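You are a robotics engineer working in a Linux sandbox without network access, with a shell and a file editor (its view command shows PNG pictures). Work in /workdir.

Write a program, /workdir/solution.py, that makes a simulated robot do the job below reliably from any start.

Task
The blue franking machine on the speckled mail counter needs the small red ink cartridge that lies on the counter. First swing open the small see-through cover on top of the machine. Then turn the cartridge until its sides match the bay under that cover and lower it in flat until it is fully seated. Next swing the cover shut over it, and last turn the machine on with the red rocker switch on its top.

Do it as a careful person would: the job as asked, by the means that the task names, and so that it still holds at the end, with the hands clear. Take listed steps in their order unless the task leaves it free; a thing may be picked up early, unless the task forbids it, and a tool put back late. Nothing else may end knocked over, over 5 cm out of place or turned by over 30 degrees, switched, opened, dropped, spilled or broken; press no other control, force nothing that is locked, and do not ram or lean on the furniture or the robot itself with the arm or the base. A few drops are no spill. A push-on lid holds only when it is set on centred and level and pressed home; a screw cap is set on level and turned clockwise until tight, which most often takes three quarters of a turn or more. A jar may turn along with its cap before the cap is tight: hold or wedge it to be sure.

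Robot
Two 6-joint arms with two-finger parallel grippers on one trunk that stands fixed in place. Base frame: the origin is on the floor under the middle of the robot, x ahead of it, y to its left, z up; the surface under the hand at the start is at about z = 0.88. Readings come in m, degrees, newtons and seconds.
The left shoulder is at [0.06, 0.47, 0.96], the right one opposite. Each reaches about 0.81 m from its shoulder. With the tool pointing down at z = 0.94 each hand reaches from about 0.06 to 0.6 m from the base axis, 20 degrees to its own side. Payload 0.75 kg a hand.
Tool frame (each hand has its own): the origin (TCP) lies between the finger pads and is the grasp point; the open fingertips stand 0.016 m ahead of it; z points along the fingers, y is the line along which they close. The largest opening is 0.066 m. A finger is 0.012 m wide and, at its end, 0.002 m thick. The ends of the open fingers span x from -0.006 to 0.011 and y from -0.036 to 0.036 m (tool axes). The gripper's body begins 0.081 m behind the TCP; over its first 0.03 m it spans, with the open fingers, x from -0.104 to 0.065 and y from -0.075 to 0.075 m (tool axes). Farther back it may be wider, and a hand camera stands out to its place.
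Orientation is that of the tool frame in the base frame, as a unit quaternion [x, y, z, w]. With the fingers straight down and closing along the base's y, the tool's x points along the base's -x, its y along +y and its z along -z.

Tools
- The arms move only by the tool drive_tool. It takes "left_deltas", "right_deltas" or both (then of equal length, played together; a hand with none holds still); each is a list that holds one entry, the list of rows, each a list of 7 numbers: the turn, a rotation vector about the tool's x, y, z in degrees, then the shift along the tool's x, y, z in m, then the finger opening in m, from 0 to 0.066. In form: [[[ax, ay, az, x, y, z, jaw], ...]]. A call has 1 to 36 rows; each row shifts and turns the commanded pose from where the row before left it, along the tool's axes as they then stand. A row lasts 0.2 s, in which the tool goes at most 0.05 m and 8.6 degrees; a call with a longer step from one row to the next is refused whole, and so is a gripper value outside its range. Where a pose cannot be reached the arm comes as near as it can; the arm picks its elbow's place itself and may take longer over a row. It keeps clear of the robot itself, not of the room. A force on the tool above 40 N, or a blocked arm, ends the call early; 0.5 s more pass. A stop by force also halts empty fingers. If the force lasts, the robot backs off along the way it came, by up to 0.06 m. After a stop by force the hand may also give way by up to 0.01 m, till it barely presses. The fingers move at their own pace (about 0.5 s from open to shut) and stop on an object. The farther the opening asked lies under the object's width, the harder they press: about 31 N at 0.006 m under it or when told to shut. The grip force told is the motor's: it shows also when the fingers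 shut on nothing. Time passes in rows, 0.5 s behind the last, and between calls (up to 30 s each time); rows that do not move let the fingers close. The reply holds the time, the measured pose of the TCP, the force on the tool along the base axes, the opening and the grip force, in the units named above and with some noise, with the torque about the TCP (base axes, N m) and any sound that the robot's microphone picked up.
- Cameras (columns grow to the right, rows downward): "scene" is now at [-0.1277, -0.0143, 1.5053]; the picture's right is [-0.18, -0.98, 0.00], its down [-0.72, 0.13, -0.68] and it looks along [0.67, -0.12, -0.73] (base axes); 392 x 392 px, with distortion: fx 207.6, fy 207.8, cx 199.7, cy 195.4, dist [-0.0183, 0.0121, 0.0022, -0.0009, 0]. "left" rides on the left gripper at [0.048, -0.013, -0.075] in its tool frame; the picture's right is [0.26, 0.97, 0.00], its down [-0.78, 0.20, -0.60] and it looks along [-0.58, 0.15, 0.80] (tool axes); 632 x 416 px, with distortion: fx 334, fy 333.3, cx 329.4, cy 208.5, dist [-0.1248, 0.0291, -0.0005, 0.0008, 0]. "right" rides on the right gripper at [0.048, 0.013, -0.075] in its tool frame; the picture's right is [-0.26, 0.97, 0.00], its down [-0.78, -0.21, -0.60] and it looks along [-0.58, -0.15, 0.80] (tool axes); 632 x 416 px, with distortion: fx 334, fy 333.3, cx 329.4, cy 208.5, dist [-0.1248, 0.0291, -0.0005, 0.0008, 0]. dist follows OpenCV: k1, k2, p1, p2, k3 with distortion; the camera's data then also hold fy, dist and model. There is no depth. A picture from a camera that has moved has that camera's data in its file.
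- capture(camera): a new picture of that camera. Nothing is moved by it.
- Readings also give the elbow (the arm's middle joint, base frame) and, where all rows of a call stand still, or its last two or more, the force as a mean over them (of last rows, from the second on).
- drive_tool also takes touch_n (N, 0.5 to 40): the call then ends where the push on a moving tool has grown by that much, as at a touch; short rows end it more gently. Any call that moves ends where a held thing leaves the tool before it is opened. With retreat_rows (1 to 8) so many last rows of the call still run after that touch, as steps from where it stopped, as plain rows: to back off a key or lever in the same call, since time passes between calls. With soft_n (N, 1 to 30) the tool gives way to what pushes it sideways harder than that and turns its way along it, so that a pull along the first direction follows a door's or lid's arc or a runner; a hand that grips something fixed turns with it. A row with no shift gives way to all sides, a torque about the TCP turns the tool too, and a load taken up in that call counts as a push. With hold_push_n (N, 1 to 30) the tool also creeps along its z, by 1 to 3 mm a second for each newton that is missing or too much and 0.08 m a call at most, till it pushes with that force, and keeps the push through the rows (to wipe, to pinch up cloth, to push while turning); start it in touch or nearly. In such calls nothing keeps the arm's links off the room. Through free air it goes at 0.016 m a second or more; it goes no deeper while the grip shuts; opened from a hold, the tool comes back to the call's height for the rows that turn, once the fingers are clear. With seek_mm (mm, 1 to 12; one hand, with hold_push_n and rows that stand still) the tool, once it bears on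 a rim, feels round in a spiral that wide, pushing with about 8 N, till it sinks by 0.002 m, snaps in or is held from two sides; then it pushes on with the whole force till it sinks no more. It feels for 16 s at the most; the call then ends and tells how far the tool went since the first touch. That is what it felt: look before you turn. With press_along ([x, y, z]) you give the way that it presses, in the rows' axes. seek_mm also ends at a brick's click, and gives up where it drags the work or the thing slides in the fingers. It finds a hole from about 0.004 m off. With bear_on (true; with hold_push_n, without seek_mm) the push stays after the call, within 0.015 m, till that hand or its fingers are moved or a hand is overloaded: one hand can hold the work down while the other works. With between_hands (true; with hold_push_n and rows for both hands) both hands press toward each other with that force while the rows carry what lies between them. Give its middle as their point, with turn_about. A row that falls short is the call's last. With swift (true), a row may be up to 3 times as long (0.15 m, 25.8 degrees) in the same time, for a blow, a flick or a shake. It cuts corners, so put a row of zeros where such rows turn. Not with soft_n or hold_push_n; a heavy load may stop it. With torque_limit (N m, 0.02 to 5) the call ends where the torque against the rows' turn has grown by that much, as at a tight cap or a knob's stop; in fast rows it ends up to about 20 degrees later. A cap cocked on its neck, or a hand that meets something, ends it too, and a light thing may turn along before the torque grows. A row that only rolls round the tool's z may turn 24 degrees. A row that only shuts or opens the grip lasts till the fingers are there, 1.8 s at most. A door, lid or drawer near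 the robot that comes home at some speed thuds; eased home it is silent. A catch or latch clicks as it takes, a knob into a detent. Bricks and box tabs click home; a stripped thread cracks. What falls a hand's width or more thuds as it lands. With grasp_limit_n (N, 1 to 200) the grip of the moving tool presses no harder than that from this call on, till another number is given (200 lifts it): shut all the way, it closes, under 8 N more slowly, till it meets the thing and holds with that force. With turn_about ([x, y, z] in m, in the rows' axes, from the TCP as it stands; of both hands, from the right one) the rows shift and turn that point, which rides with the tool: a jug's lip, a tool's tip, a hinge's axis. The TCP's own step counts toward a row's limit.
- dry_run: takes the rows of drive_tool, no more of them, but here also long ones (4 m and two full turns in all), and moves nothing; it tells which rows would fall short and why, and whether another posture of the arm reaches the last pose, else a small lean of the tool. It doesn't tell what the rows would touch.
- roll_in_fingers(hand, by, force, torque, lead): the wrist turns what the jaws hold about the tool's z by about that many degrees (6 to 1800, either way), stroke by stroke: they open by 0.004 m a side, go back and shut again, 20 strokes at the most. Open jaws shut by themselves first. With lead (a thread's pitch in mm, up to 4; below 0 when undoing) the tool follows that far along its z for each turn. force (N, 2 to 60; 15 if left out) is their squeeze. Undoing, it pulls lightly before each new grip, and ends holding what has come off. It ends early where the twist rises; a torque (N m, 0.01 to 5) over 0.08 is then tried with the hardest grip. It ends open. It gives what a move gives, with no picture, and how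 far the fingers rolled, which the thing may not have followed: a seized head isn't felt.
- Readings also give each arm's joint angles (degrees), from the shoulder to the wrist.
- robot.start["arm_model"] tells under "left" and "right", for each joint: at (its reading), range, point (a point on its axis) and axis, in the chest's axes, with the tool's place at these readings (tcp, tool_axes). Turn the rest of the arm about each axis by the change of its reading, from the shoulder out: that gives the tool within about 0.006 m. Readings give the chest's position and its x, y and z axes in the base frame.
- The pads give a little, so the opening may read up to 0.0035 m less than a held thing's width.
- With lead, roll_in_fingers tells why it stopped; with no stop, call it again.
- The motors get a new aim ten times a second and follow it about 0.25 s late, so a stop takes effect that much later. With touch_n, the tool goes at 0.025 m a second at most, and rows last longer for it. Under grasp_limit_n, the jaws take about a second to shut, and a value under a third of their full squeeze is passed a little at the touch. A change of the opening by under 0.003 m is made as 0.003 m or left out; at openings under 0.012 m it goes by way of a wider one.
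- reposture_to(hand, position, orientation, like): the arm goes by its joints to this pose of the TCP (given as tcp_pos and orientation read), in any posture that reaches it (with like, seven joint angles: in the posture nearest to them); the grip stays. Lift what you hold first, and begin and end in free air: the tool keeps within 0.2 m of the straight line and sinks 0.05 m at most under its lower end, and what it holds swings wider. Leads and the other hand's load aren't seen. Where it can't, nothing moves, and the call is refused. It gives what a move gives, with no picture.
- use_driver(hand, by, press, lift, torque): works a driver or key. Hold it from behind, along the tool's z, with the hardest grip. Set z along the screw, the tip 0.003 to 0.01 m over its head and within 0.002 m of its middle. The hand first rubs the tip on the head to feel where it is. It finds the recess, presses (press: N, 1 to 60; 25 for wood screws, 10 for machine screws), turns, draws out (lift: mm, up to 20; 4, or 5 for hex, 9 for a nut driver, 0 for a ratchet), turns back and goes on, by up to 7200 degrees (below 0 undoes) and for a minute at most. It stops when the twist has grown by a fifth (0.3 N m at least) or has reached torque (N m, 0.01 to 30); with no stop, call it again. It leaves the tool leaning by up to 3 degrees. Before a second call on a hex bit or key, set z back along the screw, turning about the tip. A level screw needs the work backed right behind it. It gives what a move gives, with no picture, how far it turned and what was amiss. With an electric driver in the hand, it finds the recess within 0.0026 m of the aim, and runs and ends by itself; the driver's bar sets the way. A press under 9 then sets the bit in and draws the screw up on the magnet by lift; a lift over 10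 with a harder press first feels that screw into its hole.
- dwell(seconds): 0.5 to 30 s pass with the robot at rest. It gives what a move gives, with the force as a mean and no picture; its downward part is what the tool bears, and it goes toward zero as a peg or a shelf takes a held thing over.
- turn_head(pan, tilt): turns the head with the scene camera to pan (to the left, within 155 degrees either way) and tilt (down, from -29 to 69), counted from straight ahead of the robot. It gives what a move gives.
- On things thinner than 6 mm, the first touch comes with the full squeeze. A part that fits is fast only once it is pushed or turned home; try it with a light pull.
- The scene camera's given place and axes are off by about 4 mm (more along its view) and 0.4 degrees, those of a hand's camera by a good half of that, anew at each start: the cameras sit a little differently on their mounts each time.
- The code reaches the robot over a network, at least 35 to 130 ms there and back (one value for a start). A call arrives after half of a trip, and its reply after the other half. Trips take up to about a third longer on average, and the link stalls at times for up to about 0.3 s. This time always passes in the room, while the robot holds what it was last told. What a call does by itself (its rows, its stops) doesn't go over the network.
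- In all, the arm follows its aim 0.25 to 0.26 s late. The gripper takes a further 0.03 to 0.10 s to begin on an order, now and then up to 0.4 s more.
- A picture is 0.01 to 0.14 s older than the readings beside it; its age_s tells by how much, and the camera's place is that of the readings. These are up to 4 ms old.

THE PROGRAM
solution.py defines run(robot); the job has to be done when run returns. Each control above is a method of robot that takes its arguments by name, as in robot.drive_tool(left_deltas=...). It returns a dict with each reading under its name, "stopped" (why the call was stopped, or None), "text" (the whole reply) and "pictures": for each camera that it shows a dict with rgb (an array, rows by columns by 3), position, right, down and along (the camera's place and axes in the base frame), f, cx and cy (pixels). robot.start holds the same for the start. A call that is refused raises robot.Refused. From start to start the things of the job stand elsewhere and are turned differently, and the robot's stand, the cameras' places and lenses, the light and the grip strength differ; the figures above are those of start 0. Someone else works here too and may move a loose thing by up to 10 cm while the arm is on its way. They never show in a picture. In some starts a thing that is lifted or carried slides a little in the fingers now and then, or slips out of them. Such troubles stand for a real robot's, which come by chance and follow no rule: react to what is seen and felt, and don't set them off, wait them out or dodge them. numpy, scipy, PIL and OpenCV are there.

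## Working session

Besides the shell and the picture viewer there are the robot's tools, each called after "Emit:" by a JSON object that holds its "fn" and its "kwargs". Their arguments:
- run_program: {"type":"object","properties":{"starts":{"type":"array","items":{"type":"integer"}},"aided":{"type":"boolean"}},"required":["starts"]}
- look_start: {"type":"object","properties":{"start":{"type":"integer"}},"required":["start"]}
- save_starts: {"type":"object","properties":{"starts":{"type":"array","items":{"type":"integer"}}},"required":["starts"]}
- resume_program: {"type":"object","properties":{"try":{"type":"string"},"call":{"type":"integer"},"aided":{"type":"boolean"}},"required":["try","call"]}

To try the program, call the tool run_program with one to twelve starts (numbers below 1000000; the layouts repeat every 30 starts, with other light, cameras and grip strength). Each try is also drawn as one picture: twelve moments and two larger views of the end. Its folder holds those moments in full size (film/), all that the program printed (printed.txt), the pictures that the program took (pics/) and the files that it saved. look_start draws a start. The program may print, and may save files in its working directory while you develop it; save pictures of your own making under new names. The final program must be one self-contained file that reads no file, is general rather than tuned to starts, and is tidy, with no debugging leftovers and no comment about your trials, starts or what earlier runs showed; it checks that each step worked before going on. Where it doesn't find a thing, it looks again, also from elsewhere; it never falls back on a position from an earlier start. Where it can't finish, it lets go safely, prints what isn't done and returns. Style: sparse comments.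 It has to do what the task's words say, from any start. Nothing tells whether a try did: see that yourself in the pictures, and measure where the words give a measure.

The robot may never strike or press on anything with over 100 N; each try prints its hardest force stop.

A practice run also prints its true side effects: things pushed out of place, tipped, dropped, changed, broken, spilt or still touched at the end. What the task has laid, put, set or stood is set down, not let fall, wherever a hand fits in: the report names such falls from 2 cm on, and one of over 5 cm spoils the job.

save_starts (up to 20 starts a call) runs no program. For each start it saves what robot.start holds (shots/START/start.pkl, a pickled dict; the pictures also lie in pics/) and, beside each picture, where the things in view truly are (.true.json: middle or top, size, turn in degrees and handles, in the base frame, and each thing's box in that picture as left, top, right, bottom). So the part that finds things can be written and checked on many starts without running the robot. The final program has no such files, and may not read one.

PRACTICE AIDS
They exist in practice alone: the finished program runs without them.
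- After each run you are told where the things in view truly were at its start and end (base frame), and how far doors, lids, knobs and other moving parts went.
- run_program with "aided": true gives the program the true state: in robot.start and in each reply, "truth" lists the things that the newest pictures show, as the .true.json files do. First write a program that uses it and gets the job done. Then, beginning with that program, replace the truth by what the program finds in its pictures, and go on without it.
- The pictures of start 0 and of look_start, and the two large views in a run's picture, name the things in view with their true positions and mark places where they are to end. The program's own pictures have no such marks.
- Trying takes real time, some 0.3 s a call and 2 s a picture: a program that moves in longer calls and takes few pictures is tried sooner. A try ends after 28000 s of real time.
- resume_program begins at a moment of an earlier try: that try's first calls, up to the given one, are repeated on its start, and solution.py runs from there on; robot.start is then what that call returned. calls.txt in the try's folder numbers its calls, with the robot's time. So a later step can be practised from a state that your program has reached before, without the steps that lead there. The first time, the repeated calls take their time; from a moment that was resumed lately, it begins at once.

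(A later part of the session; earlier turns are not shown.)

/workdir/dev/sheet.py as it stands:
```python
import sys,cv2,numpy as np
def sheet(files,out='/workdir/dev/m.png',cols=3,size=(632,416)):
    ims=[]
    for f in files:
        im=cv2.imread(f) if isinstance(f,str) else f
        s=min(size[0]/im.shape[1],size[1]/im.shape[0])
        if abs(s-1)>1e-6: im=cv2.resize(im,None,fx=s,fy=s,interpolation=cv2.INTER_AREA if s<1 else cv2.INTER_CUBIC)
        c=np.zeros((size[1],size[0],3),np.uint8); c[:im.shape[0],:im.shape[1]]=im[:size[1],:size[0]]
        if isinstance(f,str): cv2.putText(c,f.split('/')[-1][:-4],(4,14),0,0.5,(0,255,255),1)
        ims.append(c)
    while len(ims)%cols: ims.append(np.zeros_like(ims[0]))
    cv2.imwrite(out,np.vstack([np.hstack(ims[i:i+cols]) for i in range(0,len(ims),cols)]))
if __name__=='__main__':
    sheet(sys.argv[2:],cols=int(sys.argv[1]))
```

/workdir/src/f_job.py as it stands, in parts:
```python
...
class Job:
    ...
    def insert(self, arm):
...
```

Emit:
{"fn": "run_program", "kwargs": {"starts": [152,153,154,155,156,158,159,160,161,162,164,165]}}

```text
start 152: the program ran to its end; ended at 166 s after 98 calls; force stops 0; side effects: none; picture: runs/017_start152/film.png
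truly, at the start (base frame, m): franker ink cover middle [0.602, -0.23, 1.058], turned to -0.0 degrees (shut 0.0, open 100.0); franker ink cartridge middle [0.387, 0.042, 0.896], turned 70.0 degrees; franker ink bay top [0.605, -0.23, 1.019], turned -90.0 degrees; tax notice middle [0.45, -0.5, 0.88], its own corners [[0.307, -0.397, 0.881], [0.314, -0.613, 0.881], [0.593, -0.603, 0.88], [0.586, -0.387, 0.88]], 100% lying open; franking machine refill key middle [0.494, -0.27, 0.991], slid to -0.0 (shut 0.0, open 0.002); franking machine priority key middle [0.494, -0.22, 0.991], slid to -0.0 (shut 0.0, open 0.002); franking machine large key middle [0.494, -0.175, 0.991], slid to -0.0 (shut 0.0, open 0.002); franking machine letter key middle [0.494, -0.13, 0.991], slid to -0.0 (shut 0.0, open 0.002); outgoing post tray middle [0.43, -0.81, 0.905], turned -90.0 degrees
truly, at the end (base frame, m): franker ink cover middle [0.602, -0.23, 1.058], turned to -0.0 degrees (shut 0.0, open 100.0); franker ink cartridge middle [0.608, -0.231, 1.036], turned 91.0 degrees; franker ink bay top [0.605, -0.23, 1.019], turned -90.0 degrees; tax notice middle [0.45, -0.5, 0.88], its own corners [[0.307, -0.397, 0.881], [0.314, -0.613, 0.881], [0.593, -0.603, 0.88], [0.586, -0.387, 0.88]], 100% lying open; franking machine refill key middle [0.494, -0.27, 0.991], slid to -0.0 (shut 0.0, open 0.002); franking machine priority key middle [0.494, -0.22, 0.991], slid to -0.0 (shut 0.0, open 0.002); franking machine large key middle [0.494, -0.175, 0.991], slid to -0.0 (shut 0.0, open 0.002); franking machine letter key middle [0.494, -0.13, 0.991], slid to -0.0 (shut 0.0, open 0.002); outgoing post tray middle [0.43, -0.81, 0.905], turned -90.0 degrees
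truly, parts that move: franker ink cover turns from 0 (shut) to 100 (open) degrees: -0 at the start, -0 to 100 on the way, -0 at the end; franking machine refill key slides from 0 (shut) to 2 (open) mm: -0 at the start, -0 to -0 on the way, -0 at the end; franking machine priority key slides from 0 (shut) to 2 (open) mm: -0 at the start, -0 to -0 on the way, -0 at the end; franking machine large key slides from 0 (shut) to 2 (open) mm: -0 at the start, -0 to -0 on the way, -0 at the end; franking machine letter key slides from 0 (shut) to 2 (open) mm: -0 at the start, -0 to -0 on the way, -0 at the end; second mail drawer slides from 0 (shut) to 390 (open) mm: 0 at the start, 0 to 0 on the way, 0 at the end; franking machine power switch turns from -12 (shut) to 12 (open) degrees: -12 at the start, -12 to 12 on the way, 12 at the end; franking machine zero key slides from 0 (shut) to 2 (open) mm: -0 at the start, -0 to -0 on the way, -0 at the end

start 153: the program ran to its end; ended at 137 s after 74 calls; force stops 0; side effects: none; picture: runs/017_start153/film.png
truly, at the start (base frame, m): franker ink cover middle [0.551, -0.18, 1.058], turned to -0.0 degrees (shut 0.0, open 100.0); franker ink cartridge middle [0.302, 0.124, 0.896], turned -60.0 degrees; franker ink bay top [0.555, -0.18, 1.019], turned -90.0 degrees; tax notice middle [0.4, -0.45, 0.88], its own corners [[0.257, -0.347, 0.881], [0.264, -0.563, 0.881], [0.543, -0.553, 0.88], [0.536, -0.338, 0.88]], 100% lying open; franking machine refill key middle [0.444, -0.22, 0.991], slid to -0.0 (shut 0.0, open 0.002); franking machine priority key middle [0.444, -0.17, 0.991], slid to -0.0 (shut 0.0, open 0.002); outgoing post tray middle [0.38, -0.76, 0.905], turned -90.0 degrees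; annual accounts middle [0.53, -0.76, 0.998], turned -90.0 degrees; franking machine large key middle [0.444, -0.125, 0.991], slid to -0.0 (shut 0.0, open 0.002); audit report middle [0.572, -0.76, 0.998], turned -90.0 degrees; franking machine letter key middle [0.444, -0.08, 0.991], slid to -0.0 (shut 0.0, open 0.002)
truly, at the end (base frame, m): franker ink cover middle [0.551, -0.18, 1.058], turned to -0.0 degrees (shut 0.0, open 100.0); franker ink cartridge middle [0.554, -0.179, 1.036], turned -92.0 degrees; franker ink bay top [0.555, -0.18, 1.019], turned -90.0 degrees; tax notice middle [0.4, -0.45, 0.88], its own corners [[0.257, -0.347, 0.881], [0.264, -0.563, 0.881], [0.543, -0.553, 0.88], [0.536, -0.338, 0.88]], 100% lying open; franking machine refill key middle [0.444, -0.22, 0.991], slid to -0.0 (shut 0.0, open 0.002); franking machine priority key middle [0.444, -0.17, 0.991], slid to -0.0 (shut 0.0, open 0.002); outgoing post tray middle [0.38, -0.76, 0.905], turned -90.0 degrees; annual accounts middle [0.53, -0.76, 0.998], turned -90.0 degrees; franking machine large key middle [0.444, -0.125, 0.991], slid to -0.0 (shut 0.0, open 0.002); audit report middle [0.572, -0.76, 0.998], turned -90.0 degrees
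truly, parts that move: franker ink cover turns from 0 (shut) to 100 (open) degrees: -0 at the start, -0 to 100 on the way, -0 at the end; franking machine refill key slides from 0 (shut) to 2 (open) mm: -0 at the start, -0 to -0 on the way, -0 at the end; franking machine priority key slides from 0 (shut) to 2 (open) mm: -0 at the start, -0 to -0 on the way, -0 at the end; franking machine large key slides from 0 (shut) to 2 (open) mm: -0 at the start, -0 to -0 on the way, -0 at the end; franking machine letter key slides from 0 (shut) to 2 (open) mm: -0 at the start, -0 to -0 on the way, -0 at the end; second mail drawer slides from 0 (shut) to 390 (open) mm: 0 at the start, 0 to 0 on the way, 0 at the end; franking machine power switch turns from -12 (shut) to 12 (open) degrees: -12 at the start, -12 to 12 on the way, 12 at the end; franking machine zero key slides from 0 (shut) to 2 (open) mm: -0 at the start, -0 to -0 on the way, -0 at the end

start 154: the program ran to its end; ended at 134 s after 72 calls; force stops 0; side effects: none; picture: runs/017_start154/film.png
truly, at the start (base frame, m): franker ink cover middle [0.551, -0.18, 1.058], turned to -0.0 degrees (shut 0.0, open 100.0); franker ink cartridge middle [0.331, 0.113, 0.896], turned 111.0 degrees; franker ink bay top [0.555, -0.18, 1.019], turned -90.0 degrees; tax notice middle [0.4, -0.45, 0.88], its own corners [[0.257, -0.347, 0.881], [0.264, -0.563, 0.881], [0.543, -0.553, 0.88], [0.536, -0.338, 0.88]], 100% lying open; franking machine refill key middle [0.444, -0.22, 0.991], slid to -0.0 (shut 0.0, open 0.002); franking machine priority key middle [0.444, -0.17, 0.991], slid to -0.0 (shut 0.0, open 0.002); outgoing post tray middle [0.38, -0.76, 0.905], turned -90.0 degrees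; annual accounts middle [0.53, -0.76, 0.998], turned -90.0 degrees; franking machine large key middle [0.444, -0.125, 0.991], slid to -0.0 (shut 0.0, open 0.002); audit report middle [0.572, -0.76, 0.998], turned -90.0 degrees; franking machine letter key middle [0.444, -0.08, 0.991], slid to -0.0 (shut 0.0, open 0.002)
truly, at the end (base frame, m): franker ink cover middle [0.551, -0.18, 1.058], turned to -0.0 degrees (shut 0.0, open 100.0); franker ink cartridge middle [0.556, -0.18, 1.036], turned 91.0 degrees; franker ink bay top [0.555, -0.18, 1.019], turned -90.0 degrees; tax notice middle [0.4, -0.45, 0.88], its own corners [[0.257, -0.347, 0.881], [0.264, -0.563, 0.881], [0.543, -0.553, 0.88], [0.536, -0.338, 0.88]], 100% lying open; franking machine refill key middle [0.444, -0.22, 0.991], slid to -0.0 (shut 0.0, open 0.002); franking machine priority key middle [0.444, -0.17, 0.991], slid to -0.0 (shut 0.0, open 0.002); outgoing post tray middle [0.38, -0.76, 0.905], turned -90.0 degrees; annual accounts middle [0.53, -0.76, 0.998], turned -90.0 degrees; franking machine large key middle [0.444, -0.125, 0.991], slid to -0.0 (shut 0.0, open 0.002); audit report middle [0.572, -0.76, 0.998], turned -90.0 degrees
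truly, parts that move: franker ink cover turns from 0 (shut) to 100 (open) degrees: -0 at the start, -0 to 100 on the way, -0 at the end; franking machine refill key slides from 0 (shut) to 2 (open) mm: -0 at the start, -0 to -0 on the way, -0 at the end; franking machine priority key slides from 0 (shut) to 2 (open) mm: -0 at the start, -0 to -0 on the way, -0 at the end; franking machine large key slides from 0 (shut) to 2 (open) mm: -0 at the start, -0 to -0 on the way, -0 at the end; franking machine letter key slides from 0 (shut) to 2 (open) mm: -0 at the start, -0 to -0 on the way, -0 at the end; second mail drawer slides from 0 (shut) to 390 (open) mm: 0 at the start, 0 to 0 on the way, 0 at the end; franking machine power switch turns from -12 (shut) to 12 (open) degrees: -12 at the start, -12 to 12 on the way, 12 at the end; franking machine zero key slides from 0 (shut) to 2 (open) mm: -0 at the start, -0 to -0 on the way, -0 at the end

start 155: the program ran to its end; ended at 160 s after 85 calls; force stops 0; side effects: none; picture: runs/017_start155/film.png
truly, at the start (base frame, m): franker ink cartridge middle [0.331, 0.086, 0.896], turned -167.0 degrees; franker ink bay top [0.555, -0.18, 1.019], turned -90.0 degrees; tax notice middle [0.4, -0.45, 0.88], its own corners [[0.257, -0.347, 0.881], [0.264, -0.563, 0.881], [0.543, -0.553, 0.88], [0.536, -0.337, 0.88]], 100% lying open; franking machine refill key middle [0.444, -0.22, 0.991], slid to -0.0 (shut 0.0, open 0.002); franking machine priority key middle [0.444, -0.17, 0.991], slid to -0.0 (shut 0.0, open 0.002); outgoing post tray middle [0.38, -0.76, 0.905], turned -90.0 degrees; annual accounts middle [0.53, -0.76, 0.998], turned -90.0 degrees; franking machine large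 key middle [0.444, -0.125, 0.991], slid to -0.0 (shut 0.0, open 0.002); audit report middle [0.572, -0.76, 0.998], turned -90.0 degrees; franking machine letter key middle [0.444, -0.08, 0.991], slid to -0.0 (shut 0.0, open 0.002)
truly, at the end (base frame, m): franker ink cover middle [0.551, -0.18, 1.058], turned to -0.0 degrees (shut 0.0, open 100.0); franker ink cartridge middle [0.556, -0.181, 1.036], turned 90.0 degrees; franker ink bay top [0.555, -0.18, 1.019], turned -90.0 degrees; tax notice middle [0.4, -0.45, 0.88], its own corners [[0.257, -0.347, 0.881], [0.264, -0.563, 0.881], [0.543, -0.553, 0.88], [0.536, -0.337, 0.88]], 100% lying open; franking machine refill key middle [0.444, -0.22, 0.991], slid to -0.0 (shut 0.0, open 0.002); franking machine priority key middle [0.444, -0.17, 0.991], slid to -0.0 (shut 0.0, open 0.002); outgoing post tray middle [0.38, -0.76, 0.905], turned -90.0 degrees; annual accounts middle [0.53, -0.76, 0.998], turned -90.0 degrees; franking machine large key middle [0.444, -0.125, 0.991], slid to -0.0 (shut 0.0, open 0.002); audit report middle [0.572, -0.76, 0.998], turned -90.0 degrees; franking machine letter key middle [0.444, -0.08, 0.991], slid to -0.0 (shut 0.0, open 0.002)
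truly, parts that move: franking machine refill key slides from 0 (shut) to 2 (open) mm: -0 at the start, -0 to -0 on the way, -0 at the end; franking machine priority key slides from 0 (shut) to 2 (open) mm: -0 at the start, -0 to -0 on the way, -0 at the end; franking machine large key slides from 0 (shut) to 2 (open) mm: -0 at the start, -0 to -0 on the way, -0 at the end; franking machine letter key slides from 0 (shut) to 2 (open) mm: -0 at the start, -0 to -0 on the way, -0 at the end; second mail drawer slides from 0 (shut) to 390 (open) mm: 0 at the start, 0 to 0 on the way, 0 at the end; franker ink cover turns from 0 (shut) to 100 (open) degrees: -0 at the start, -0 to 100 on the way, -0 at the end; franking machine power switch turns from -12 (shut) to 12 (open) degrees: -12 at the start, -12 to 12 on the way, 12 at the end; franking machine zero key slides from 0 (shut) to 2 (open) mm: -0 at the start, -0 to -0 on the way, -0 at the end

start 156: the program ran to its end; ended at 203 s after 103 calls; force stops 0; side effects: none; picture: runs/017_start156/film.png
truly, at the start (base frame, m): franker ink cover middle [0.552, -0.08, 1.058], turned to -0.0 degrees (shut 0.0, open 100.0); franker ink cartridge middle [0.277, 0.279, 0.896], turned 164.0 degrees; franker ink bay top [0.556, -0.08, 1.019], turned -90.0 degrees; tax notice middle [0.4, -0.35, 0.88], its own corners [[0.257, -0.247, 0.881], [0.265, -0.463, 0.881], [0.543, -0.453, 0.88], [0.536, -0.237, 0.88]], 100% lying open; outgoing post tray middle [0.38, -0.66, 0.905], turned -90.0 degrees; annual accounts middle [0.53, -0.66, 0.998], turned -90.0 degrees; audit report middle [0.572, -0.66, 0.998], turned -90.0 degrees; report cooling rack middle [0.56, -0.66, 0.935], turned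 -90.0 degrees; franking machine refill key middle [0.444, -0.12, 0.991], slid to -0.0 (shut 0.0, open 0.002)
truly, at the end (base frame, m): franker ink cover middle [0.552, -0.08, 1.058], turned to -0.0 degrees (shut 0.0, open 100.0); franker ink cartridge middle [0.557, -0.08, 1.036], turned 89.0 degrees; franker ink bay top [0.556, -0.08, 1.019], turned -90.0 degrees; tax notice middle [0.4, -0.35, 0.88], its own corners [[0.257, -0.247, 0.881], [0.265, -0.463, 0.881], [0.543, -0.453, 0.88], [0.536, -0.237, 0.88]], 100% lying open; outgoing post tray middle [0.38, -0.66, 0.905], turned -90.0 degrees; annual accounts middle [0.53, -0.66, 0.998], turned -90.0 degrees; audit report middle [0.572, -0.66, 0.998], turned -90.0 degrees; report cooling rack middle [0.56, -0.66, 0.935], turned -90.0 degrees; franking machine refill key middle [0.444, -0.12, 0.991], slid to -0.0 (shut 0.0, open 0.002)
truly, parts that move: franker ink cover turns from 0 (shut) to 100 (open) degrees: -0 at the start, -0 to 100 on the way, -0 at the end; franking machine refill key slides from 0 (shut) to 2 (open) mm: -0 at the start, -0 to -0 on the way, -0 at the end; franking machine large key slides from 0 (shut) to 2 (open) mm: -0 at the start, -0 to -0 on the way, -0 at the end; franking machine priority key slides from 0 (shut) to 2 (open) mm: -0 at the start, -0 to -0 on the way, -0 at the end; franking machine letter key slides from 0 (shut) to 2 (open) mm: -0 at the start, -0 to -0 on the way, -0 at the end; second mail drawer slides from 0 (shut) to 390 (open) mm: 0 at the start, 0 to 0 on the way, 0 at the end; franking machine power switch turns from -12 (shut) to 12 (open) degrees: -12 at the start, -12 to 12 on the way, 12 at the end; franking machine zero key slides from 0 (shut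) to 2 (open) mm: -0 at the start, -0 to -0 on the way, -0 at the end
Setback while trying to seat the cartridge: the cartridge is not where it was.

start 158: the program ran to its end; ended at 138 s after 76 calls; force stops 0; side effects: none; picture: runs/017_start158/film.png
truly, at the start (base frame, m): franker ink cover middle [0.552, -0.08, 1.058], turned to -0.0 degrees (shut 0.0, open 100.0); franker ink cartridge middle [0.282, 0.052, 0.896], turned -47.0 degrees; franker ink bay top [0.556, -0.08, 1.019], turned -90.0 degrees; tax notice middle [0.4, -0.35, 0.88], its own corners [[0.257, -0.247, 0.881], [0.264, -0.463, 0.881], [0.543, -0.453, 0.88], [0.536, -0.238, 0.88]], 100% lying open; outgoing post tray middle [0.38, -0.66, 0.905], turned -90.0 degrees; annual accounts middle [0.53, -0.66, 0.998], turned -90.0 degrees; audit report middle [0.572, -0.66, 0.998], turned -90.0 degrees; report cooling rack middle [0.56, -0.66, 0.935], turned -90.0 degrees; franking machine refill key middle [0.444, -0.12, 0.991], slid to -0.0 (shut 0.0, open 0.002)
truly, at the end (base frame, m): franker ink cover middle [0.551, -0.08, 1.058], turned to -0.0 degrees (shut 0.0, open 100.0); franker ink cartridge middle [0.553, -0.081, 1.036], turned -89.0 degrees; franker ink bay top [0.555, -0.08, 1.019], turned -90.0 degrees; franking machine power switch middle [0.571, 0.05, 1.018], turned to 11.9 degrees (shut -12.0, open 12.0); tax notice middle [0.4, -0.35, 0.88], its own corners [[0.257, -0.247, 0.881], [0.264, -0.463, 0.881], [0.543, -0.453, 0.88], [0.536, -0.238, 0.88]], 100% lying open; outgoing post tray middle [0.38, -0.66, 0.905], turned -90.0 degrees; annual accounts middle [0.53, -0.66, 0.998], turned -90.0 degrees; audit report middle [0.572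, -0.66, 0.998], turned -90.0 degrees; report cooling rack middle [0.56, -0.66, 0.935], turned -90.0 degrees; franking machine refill key middle [0.444, -0.12, 0.991], slid to -0.0 (shut 0.0, open 0.002)
truly, parts that move: franker ink cover turns from 0 (shut) to 100 (open) degrees: -0 at the start, -0 to 100 on the way, -0 at the end; franking machine refill key slides from 0 (shut) to 2 (open) mm: -0 at the start, -0 to -0 on the way, -0 at the end; franking machine priority key slides from 0 (shut) to 2 (open) mm: -0 at the start, -0 to -0 on the way, -0 at the end; franking machine large key slides from 0 (shut) to 2 (open) mm: -0 at the start, -0 to -0 on the way, -0 at the end; franking machine letter key slides from 0 (shut) to 2 (open) mm: -0 at the start, -0 to -0 on the way, -0 at the end; second mail drawer slides from 0 (shut) to 390 (open) mm: 0 at the start, 0 to 0 on the way, 0 at the end; franking machine power switch turns from -12 (shut) to 12 (open) degrees: -12 at the start, -12 to 12 on the way, 11.9 at the end; franking machine zero key slides from 0 (shut) to 2 (open) mm: -0 at the start, -0 to -0 on the way, -0 at the end

start 159: the program ran to its end; ended at 193 s after 97 calls; force stops 0; side effects: none; picture: runs/017_start159/film.png
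truly, at the start (base frame, m): franker ink cover middle [0.552, -0.08, 1.058], turned to -0.0 degrees (shut 0.0, open 100.0); franker ink cartridge middle [0.303, 0.111, 0.896], turned 64.0 degrees; franker ink bay top [0.556, -0.08, 1.019], turned -90.0 degrees; tax notice middle [0.4, -0.35, 0.88], its own corners [[0.257, -0.247, 0.881], [0.265, -0.463, 0.881], [0.543, -0.453, 0.88], [0.536, -0.237, 0.88]], 100% lying open; outgoing post tray middle [0.38, -0.66, 0.905], turned -90.0 degrees; annual accounts middle [0.53, -0.66, 0.998], turned -90.0 degrees; audit report middle [0.572, -0.66, 0.998], turned -90.0 degrees; report cooling rack middle [0.56, -0.66, 0.935], turned -90.0 degrees; franking machine refill key middle [0.444, -0.12, 0.991], slid to -0.0 (shut 0.0, open 0.002)
truly, at the end (base frame, m): franker ink cover middle [0.551, -0.08, 1.058], turned to -0.0 degrees (shut 0.0, open 100.0); franker ink cartridge middle [0.555, -0.081, 1.036], turned -90.0 degrees; franker ink bay top [0.555, -0.08, 1.019], turned -90.0 degrees; tax notice middle [0.4, -0.35, 0.88], its own corners [[0.257, -0.247, 0.881], [0.265, -0.463, 0.881], [0.543, -0.453, 0.88], [0.536, -0.237, 0.88]], 100% lying open; outgoing post tray middle [0.38, -0.66, 0.905], turned -90.0 degrees; annual accounts middle [0.53, -0.66, 0.998], turned -90.0 degrees; audit report middle [0.572, -0.66, 0.998], turned -90.0 degrees; report cooling rack middle [0.56, -0.66, 0.935], turned -90.0 degrees; franking machine refill key middle [0.444, -0.12, 0.991], slid to -0.0 (shut 0.0, open 0.002)
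truly, parts that move: franker ink cover turns from 0 (shut) to 100 (open) degrees: -0 at the start, -0 to 100 on the way, -0 at the end; franking machine refill key slides from 0 (shut) to 2 (open) mm: -0 at the start, -0 to -0 on the way, -0 at the end; franking machine priority key slides from 0 (shut) to 2 (open) mm: -0 at the start, -0 to -0 on the way, -0 at the end; franking machine large key slides from 0 (shut) to 2 (open) mm: -0 at the start, -0 to -0 on the way, -0 at the end; franking machine letter key slides from 0 (shut) to 2 (open) mm: -0 at the start, -0 to -0 on the way, -0 at the end; second mail drawer slides from 0 (shut) to 390 (open) mm: 0 at the start, 0 to 0 on the way, 0 at the end; franking machine power switch turns from -12 (shut) to 12 (open) degrees: -12 at the start, -12 to 12 on the way, 12 at the end; franking machine zero key slides from 0 (shut) to 2 (open) mm: -0 at the start, -0 to -0 on the way, -0 at the end

start 160: the program ran to its end; ended at 173 s after 97 calls; force stops 0; side effects: none; picture: runs/017_start160/film.png
truly, at the start (base frame, m): franker ink cover middle [0.552, -0.28, 1.058], turned to -0.0 degrees (shut 0.0, open 100.0); franker ink cartridge middle [0.262, 0.106, 0.896], turned 64.0 degrees; franker ink bay top [0.556, -0.28, 1.019], turned -90.0 degrees; franking machine refill key middle [0.444, -0.32, 0.991], slid to -0.0 (shut 0.0, open 0.002); franking machine priority key middle [0.444, -0.27, 0.991], slid to -0.0 (shut 0.0, open 0.002); tax notice middle [0.4, -0.55, 0.88], its own corners [[0.257, -0.447, 0.881], [0.264, -0.663, 0.881], [0.543, -0.653, 0.88], [0.536, -0.437, 0.88]], 100% lying open; franking machine large key middle [0.444, -0.225, 0.991], slid to -0.0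 (shut 0.0, open 0.002); franking machine letter key middle [0.444, -0.18, 0.991], slid to -0.0 (shut 0.0, open 0.002); franking machine nine key middle [0.549, -0.222, 1.017], slid to -0.0 (shut 0.0, open 0.002); franking machine six key middle [0.568, -0.222, 1.017], slid to -0.0 (shut 0.0, open 0.002); franking machine eight key middle [0.549, -0.202, 1.017], slid to -0.0 (shut 0.0, open 0.002); franking machine middle [0.508, -0.19, 0.968], turned -90.0 degrees; franking machine five key middle [0.568, -0.202, 1.017], slid to -0.0 (shut 0.0, open 0.002); franking machine two key middle [0.587, -0.202, 1.017], slid to -0.0 (shut 0.0, open 0.002); franking machine four key middle [0.568, -0.182, 1.017], slid to -0.0 (shut 0.0, open 0.002); franking machine one key middle [0.587, -0.182, 1.017], slid to -0.0 (shut 0.0, open 0.002)
truly, at the end (base frame, m): franker ink cover middle [0.551, -0.28, 1.058], turned to -0.0 degrees (shut 0.0, open 100.0); franker ink cartridge middle [0.557, -0.28, 1.036], turned -90.0 degrees; franker ink bay top [0.555, -0.28, 1.019], turned -90.0 degrees; franking machine refill key middle [0.444, -0.32, 0.991], slid to -0.0 (shut 0.0, open 0.002); franking machine priority key middle [0.444, -0.27, 0.991], slid to -0.0 (shut 0.0, open 0.002); tax notice middle [0.4, -0.55, 0.88], its own corners [[0.257, -0.447, 0.881], [0.264, -0.663, 0.881], [0.543, -0.653, 0.88], [0.536, -0.437, 0.88]], 100% lying open; franking machine large key middle [0.444, -0.225, 0.991], slid to -0.0 (shut 0.0, open 0.002); franking machine letter key middle [0.444, -0.18, 0.991], slid to -0.0 (shut 0.0, open 0.002); franking machine nine key middle [0.549, -0.222, 1.017], slid to -0.0 (shut 0.0, open 0.002); franking machine six key middle [0.568, -0.222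, 1.017], slid to -0.0 (shut 0.0, open 0.002); franking machine eight key middle [0.549, -0.202, 1.017], slid to -0.0 (shut 0.0, open 0.002); franking machine middle [0.508, -0.19, 0.968], turned -90.0 degrees; franking machine five key middle [0.568, -0.202, 1.017], slid to -0.0 (shut 0.0, open 0.002); franking machine two key middle [0.587, -0.202, 1.017], slid to -0.0 (shut 0.0, open 0.002); franking machine four key middle [0.568, -0.182, 1.017], slid to -0.0 (shut 0.0, open 0.002); franking machine one key middle [0.587, -0.182, 1.017], slid to -0.0 (shut 0.0, open 0.002)
truly, parts that move: franker ink cover turns from 0 (shut) to 100 (open) degrees: -0 at the start, -0 to 100 on the way, -0 at the end; franking machine refill key slides from 0 (shut) to 2 (open) mm: -0 at the start, -0 to -0 on the way, -0 at the end; franking machine priority key slides from 0 (shut) to 2 (open) mm: -0 at the start, -0 to -0 on the way, -0 at the end; franking machine large key slides from 0 (shut) to 2 (open) mm: -0 at the start, -0 to -0 on the way, -0 at the end; franking machine letter key slides from 0 (shut) to 2 (open) mm: -0 at the start, -0 to -0 on the way, -0 at the end; franking machine nine key slides from 0 (shut) to 2 (open) mm: -0 at the start, -0 to -0 on the way, -0 at the end; franking machine six key slides from 0 (shut) to 2 (open) mm: -0 at the start, -0 to -0 on the way, -0 at the end; franking machine eight key slides from 0 (shut) to 2 (open) mm: -0 at the start, -0 to -0 on the way, -0 at the end

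start 161: the program ran to its end; ended at 131 s after 73 calls; force stops 0; side effects: none; picture: runs/017_start161/film.png
truly, at the start (base frame, m): franker ink cover middle [0.602, -0.23, 1.058], turned to -0.0 degrees (shut 0.0, open 100.0); franker ink cartridge middle [0.351, -0.034, 0.896], turned 172.0 degrees; franker ink bay top [0.606, -0.23, 1.019], turned -90.0 degrees; tax notice middle [0.45, -0.5, 0.88], its own corners [[0.307, -0.397, 0.881], [0.315, -0.613, 0.881], [0.593, -0.603, 0.88], [0.586, -0.387, 0.88]], 100% lying open; franking machine refill key middle [0.494, -0.27, 0.991], slid to -0.0 (shut 0.0, open 0.002); franking machine priority key middle [0.494, -0.22, 0.991], slid to -0.0 (shut 0.0, open 0.002); franking machine large key middle [0.494, -0.175, 0.991], slid to -0.0 (shut 0.0, open 0.002); franking machine letter key middle [0.494, -0.13, 0.991], slid to -0.0 (shut 0.0, open 0.002); outgoing post tray middle [0.43, -0.81, 0.905], turned -90.0 degrees
truly, at the end (base frame, m): franker ink cartridge middle [0.605, -0.229, 1.036], turned 90.0 degrees; franker ink bay top [0.605, -0.23, 1.019], turned -90.0 degrees; tax notice middle [0.45, -0.5, 0.88], its own corners [[0.307, -0.397, 0.881], [0.315, -0.613, 0.881], [0.593, -0.603, 0.88], [0.586, -0.387, 0.88]], 100% lying open; franking machine refill key middle [0.494, -0.27, 0.991], slid to -0.0 (shut 0.0, open 0.002); franking machine priority key middle [0.494, -0.22, 0.991], slid to -0.0 (shut 0.0, open 0.002); franking machine large key middle [0.494, -0.175, 0.991], slid to -0.0 (shut 0.0, open 0.002); franking machine letter key middle [0.494, -0.13, 0.991], slid to -0.0 (shut 0.0, open 0.002); outgoing post tray middle [0.43, -0.81, 0.905],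 turned -90.0 degrees
truly, parts that move: franker ink cover turns from 0 (shut) to 100 (open) degrees: -0 at the start, -0 to 100 on the way, -0 at the end; franking machine refill key slides from 0 (shut) to 2 (open) mm: -0 at the start, -0 to -0 on the way, -0 at the end; franking machine priority key slides from 0 (shut) to 2 (open) mm: -0 at the start, -0 to -0 on the way, -0 at the end; franking machine large key slides from 0 (shut) to 2 (open) mm: -0 at the start, -0 to -0 on the way, -0 at the end; franking machine letter key slides from 0 (shut) to 2 (open) mm: -0 at the start, -0 to -0 on the way, -0 at the end; second mail drawer slides from 0 (shut) to 390 (open) mm: 0 at the start, 0 to 0 on the way, 0 at the end; franking machine power switch turns from -12 (shut) to 12 (open) degrees: -12 at the start, -12 to 12 on the way, 12 at the end; franking machine zero key slides from 0 (shut) to 2 (open) mm: -0 at the start, -0 to -0 on the way, -0 at the end

start 162: the program ran to its end; ended at 177 s after 100 calls; force stops 0; side effects: none; picture: runs/017_start162/film.png
truly, at the start (base frame, m): franker ink cover middle [0.552, -0.28, 1.058], turned to -0.0 degrees (shut 0.0, open 100.0); franker ink cartridge middle [0.328, -0.024, 0.896], turned 1.0 degrees; franker ink bay top [0.556, -0.28, 1.019], turned -90.0 degrees; franking machine refill key middle [0.444, -0.32, 0.991], slid to -0.0 (shut 0.0, open 0.002); franking machine priority key middle [0.444, -0.27, 0.991], slid to -0.0 (shut 0.0, open 0.002); tax notice middle [0.4, -0.55, 0.88], its own corners [[0.257, -0.447, 0.881], [0.264, -0.663, 0.881], [0.543, -0.653, 0.88], [0.536, -0.438, 0.88]], 100% lying open; franking machine large key middle [0.444, -0.225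, 0.991], slid to -0.0 (shut 0.0, open 0.002); franking machine letter key middle [0.444, -0.18, 0.991], slid to -0.0 (shut 0.0, open 0.002); franking machine nine key middle [0.549, -0.222, 1.017], slid to -0.0 (shut 0.0, open 0.002); franking machine middle [0.508, -0.19, 0.968], turned -90.0 degrees
truly, at the end (base frame, m): franker ink cover middle [0.552, -0.28, 1.058], turned to -0.0 degrees (shut 0.0, open 100.0); franker ink cartridge middle [0.557, -0.281, 1.036], turned 91.0 degrees; franker ink bay top [0.556, -0.28, 1.019], turned -90.0 degrees; franking machine refill key middle [0.444, -0.32, 0.991], slid to -0.0 (shut 0.0, open 0.002); franking machine priority key middle [0.444, -0.27, 0.991], slid to -0.0 (shut 0.0, open 0.002); tax notice middle [0.4, -0.55, 0.88], its own corners [[0.257, -0.447, 0.881], [0.264, -0.663, 0.881], [0.543, -0.653, 0.88], [0.536, -0.438, 0.88]], 100% lying open; franking machine large key middle [0.444, -0.225, 0.991], slid to -0.0 (shut 0.0, open 0.002); franking machine letter key middle [0.444, -0.18, 0.991], slid to -0.0 (shut 0.0, open 0.002); franking machine nine key middle [0.549, -0.222, 1.017], slid to -0.0 (shut 0.0, open 0.002); franking machine six key middle [0.568, -0.222, 1.017], slid to -0.0 (shut 0.0, open 0.002); franking machine middle [0.508, -0.19, 0.968], turned -90.0 degrees
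truly, parts that move: franker ink cover turns from 0 (shut) to 100 (open) degrees: -0 at the start, -0 to 100 on the way, -0 at the end; franking machine refill key slides from 0 (shut) to 2 (open) mm: -0 at the start, -0 to -0 on the way, -0 at the end; franking machine priority key slides from 0 (shut) to 2 (open) mm: -0 at the start, -0 to -0 on the way, -0 at the end; franking machine large key slides from 0 (shut) to 2 (open) mm: -0 at the start, -0 to -0 on the way, -0 at the end; franking machine letter key slides from 0 (shut) to 2 (open) mm: -0 at the start, -0 to -0 on the way, -0 at the end; franking machine nine key slides from 0 (shut) to 2 (open) mm: -0 at the start, -0 to -0 on the way, -0 at the end; second mail drawer slides from 0 (shut) to 390 (open) mm: 0 at the start, 0 to 0 on the way, 0 at the end; franking machine power switch turns from -12 (shut) to 12 (open) degrees: -12 at the start, -12 to 12 on the way, 12 at the end
Setback while trying to seat the cartridge: the right arm stopped in row 6 (right hand): the held thing left the tool; the commanded pose is now the measured one.

start 164: the program ran to its end; ended at 179 s after 97 calls; force stops 0; side effects: none; picture: runs/017_start164/film.png
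truly, at the start (base frame, m): franker ink cartridge middle [0.393, 0.059, 0.896], turned -163.0 degrees; franker ink bay top [0.606, -0.23, 1.019], turned -90.0 degrees; tax notice middle [0.45, -0.5, 0.88], its own corners [[0.307, -0.397, 0.881], [0.314, -0.613, 0.881], [0.593, -0.603, 0.88], [0.586, -0.388, 0.88]], 100% lying open; franking machine refill key middle [0.494, -0.27, 0.991], slid to -0.0 (shut 0.0, open 0.002); franking machine priority key middle [0.494, -0.22, 0.991], slid to -0.0 (shut 0.0, open 0.002); franking machine large key middle [0.494, -0.175, 0.991], slid to -0.0 (shut 0.0, open 0.002); franking machine letter key middle [0.494, -0.13, 0.991], slid to -0.0 (shut 0.0, open 0.002)
truly, at the end (base frame, m): franker ink cartridge middle [0.605, -0.231, 1.036], turned 91.0 degrees; franker ink bay top [0.606, -0.23, 1.019], turned -90.0 degrees; tax notice middle [0.45, -0.5, 0.88], its own corners [[0.307, -0.397, 0.881], [0.314, -0.613, 0.881], [0.593, -0.603, 0.88], [0.586, -0.388, 0.88]], 100% lying open; franking machine refill key middle [0.494, -0.27, 0.991], slid to -0.0 (shut 0.0, open 0.002); franking machine priority key middle [0.494, -0.22, 0.991], slid to -0.0 (shut 0.0, open 0.002); franking machine large key middle [0.494, -0.175, 0.991], slid to -0.0 (shut 0.0, open 0.002); franking machine letter key middle [0.494, -0.13, 0.991], slid to -0.0 (shut 0.0, open 0.002)
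truly, parts that move: franking machine refill key slides from 0 (shut) to 2 (open) mm: -0 at the start, -0 to -0 on the way, -0 at the end; franking machine priority key slides from 0 (shut) to 2 (open) mm: -0 at the start, -0 to -0 on the way, -0 at the end; franking machine large key slides from 0 (shut) to 2 (open) mm: -0 at the start, -0 to -0 on the way, -0 at the end; franking machine letter key slides from 0 (shut) to 2 (open) mm: -0 at the start, -0 to -0 on the way, -0 at the end; franker ink cover turns from 0 (shut) to 100 (open) degrees: -0 at the start, -0 to 100 on the way, -0 at the end; second mail drawer slides from 0 (shut) to 390 (open) mm: 0 at the start, 0 to 0 on the way, 0 at the end; franking machine power switch turns from -12 (shut) to 12 (open) degrees: -12 at the start, -12 to 12 on the way, 12 at the end; franking machine zero key slides from 0 (shut) to 2 (open) mm: -0 at the start, -0 to -0 on the way, -0 at the end
Setback while trying to seat the cartridge: a place is out of the left arm's reach.

start 165: the program ran to its end; ended at 165 s after 82 calls; force stops 0; side effects: none; picture: runs/017_start165/film.png
truly, at the start (base frame, m): franker ink cover middle [0.602, -0.28, 1.058], turned to -0.0 degrees (shut 0.0, open 100.0); franker ink cartridge middle [0.328, 0.086, 0.896], turned -148.0 degrees; franker ink bay top [0.605, -0.28, 1.019], turned -90.0 degrees; franking machine refill key middle [0.494, -0.32, 0.991], slid to -0.0 (shut 0.0, open 0.002); franking machine priority key middle [0.494, -0.27, 0.991], slid to -0.0 (shut 0.0, open 0.002); tax notice middle [0.45, -0.55, 0.88], its own corners [[0.307, -0.447, 0.881], [0.315, -0.663, 0.881], [0.593, -0.653, 0.88], [0.586, -0.437, 0.88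]], 100% lying open; franking machine large key middle [0.494, -0.225, 0.991], slid to -0.0 (shut 0.0, open 0.002); franking machine letter key middle [0.494, -0.18, 0.991], slid to -0.0 (shut 0.0, open 0.002); franking machine zero key middle [0.58, -0.202, 1.017], slid to -0.0 (shut 0.0, open 0.002); franking machine nine key middle [0.599, -0.222, 1.017], slid to -0.0 (shut 0.0, open 0.002); franking machine middle [0.558, -0.19, 0.968], turned -90.0 degrees; franking machine eight key middle [0.599, -0.202, 1.017], slid to -0.0 (shut 0.0, open 0.002); franking machine six key middle [0.618, -0.222, 1.017], slid to -0.0 (shut 0.0, open 0.002); franking machine seven key middle [0.599, -0.182, 1.017], slid to -0.0 (shut 0.0, open 0.002); franking machine five key middle [0.618, -0.202, 1.017], slid to -0.0 (shut 0.0, open 0.002)
truly, at the end (base frame, m): franker ink cover middle [0.602, -0.28, 1.058], turned to -0.0 degrees (shut 0.0, open 100.0); franker ink cartridge middle [0.607, -0.279, 1.036], turned 87.0 degrees; franker ink bay top [0.605, -0.28, 1.019], turned -90.0 degrees; franking machine refill key middle [0.494, -0.32, 0.991], slid to -0.0 (shut 0.0, open 0.002); franking machine priority key middle [0.494, -0.27, 0.991], slid to -0.0 (shut 0.0, open 0.002); tax notice middle [0.45, -0.55, 0.88], its own corners [[0.307, -0.447, 0.881], [0.315, -0.663, 0.881], [0.593, -0.653, 0.88], [0.586, -0.437, 0.88]], 100% lying open; franking machine large key middle [0.494, -0.225, 0.991], slid to -0.0 (shut 0.0, open 0.002); franking machine letter key middle [0.494, -0.18, 0.991], slid to -0.0 (shut 0.0, open 0.002); franking machine zero key middle [0.58, -0.202, 1.017], slid to -0.0 (shut 0.0, open 0.002); franking machine nine key middle [0.599, -0.222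, 1.017], slid to -0.0 (shut 0.0, open 0.002); franking machine middle [0.558, -0.19, 0.968], turned -90.0 degrees; franking machine eight key middle [0.599, -0.202, 1.017], slid to -0.0 (shut 0.0, open 0.002); franking machine seven key middle [0.599, -0.182, 1.017], slid to -0.0 (shut 0.0, open 0.002); franking machine five key middle [0.618, -0.202, 1.017], slid to -0.0 (shut 0.0, open 0.002)
truly, parts that move: franker ink cover turns from 0 (shut) to 100 (open) degrees: -0 at the start, -0 to 100 on the way, -0 at the end; franking machine refill key slides from 0 (shut) to 2 (open) mm: -0 at the start, -0 to -0 on the way, -0 at the end; franking machine priority key slides from 0 (shut) to 2 (open) mm: -0 at the start, -0 to -0 on the way, -0 at the end; franking machine large key slides from 0 (shut) to 2 (open) mm: -0 at the start, -0 to -0 on the way, -0 at the end; franking machine letter key slides from 0 (shut) to 2 (open) mm: -0 at the start, -0 to -0 on the way, -0 at the end; franking machine zero key slides from 0 (shut) to 2 (open) mm: -0 at the start, -0 to -0 on the way, -0 at the end; franking machine nine key slides from 0 (shut) to 2 (open) mm: -0 at the start, -0 to -0 on the way, -0 at the end; franking machine eight key slides from 0 (shut) to 2 (open) mm: -0 at the start, -0 to -0 on the way, -0 at the end
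```

```bash
cd /workdir && rm -f dev/m.png && cat > dev/ends.py <<'E'
import sys,glob,cv2
sys.path.insert(0,'/workdir/dev')
from sheet import sheet
ims=[]
for d in sorted(glob.glob(f'/workdir/runs/{int(sys.argv[1]):03d}_start*')):
    im=cv2.imread(sorted(glob.glob(d+'/pics/*t.png'))[-1])[0:320,90:570].copy()
    cv2.putText(im,d.split('start')[1],(4,22),0,0.8,(0,255,255),2); ims.append(im)
sheet(ims,cols=4,size=(420,280))
E
python3 dev/ends.py 17; ls dev/m.png
```

```text
dev/m.png
```

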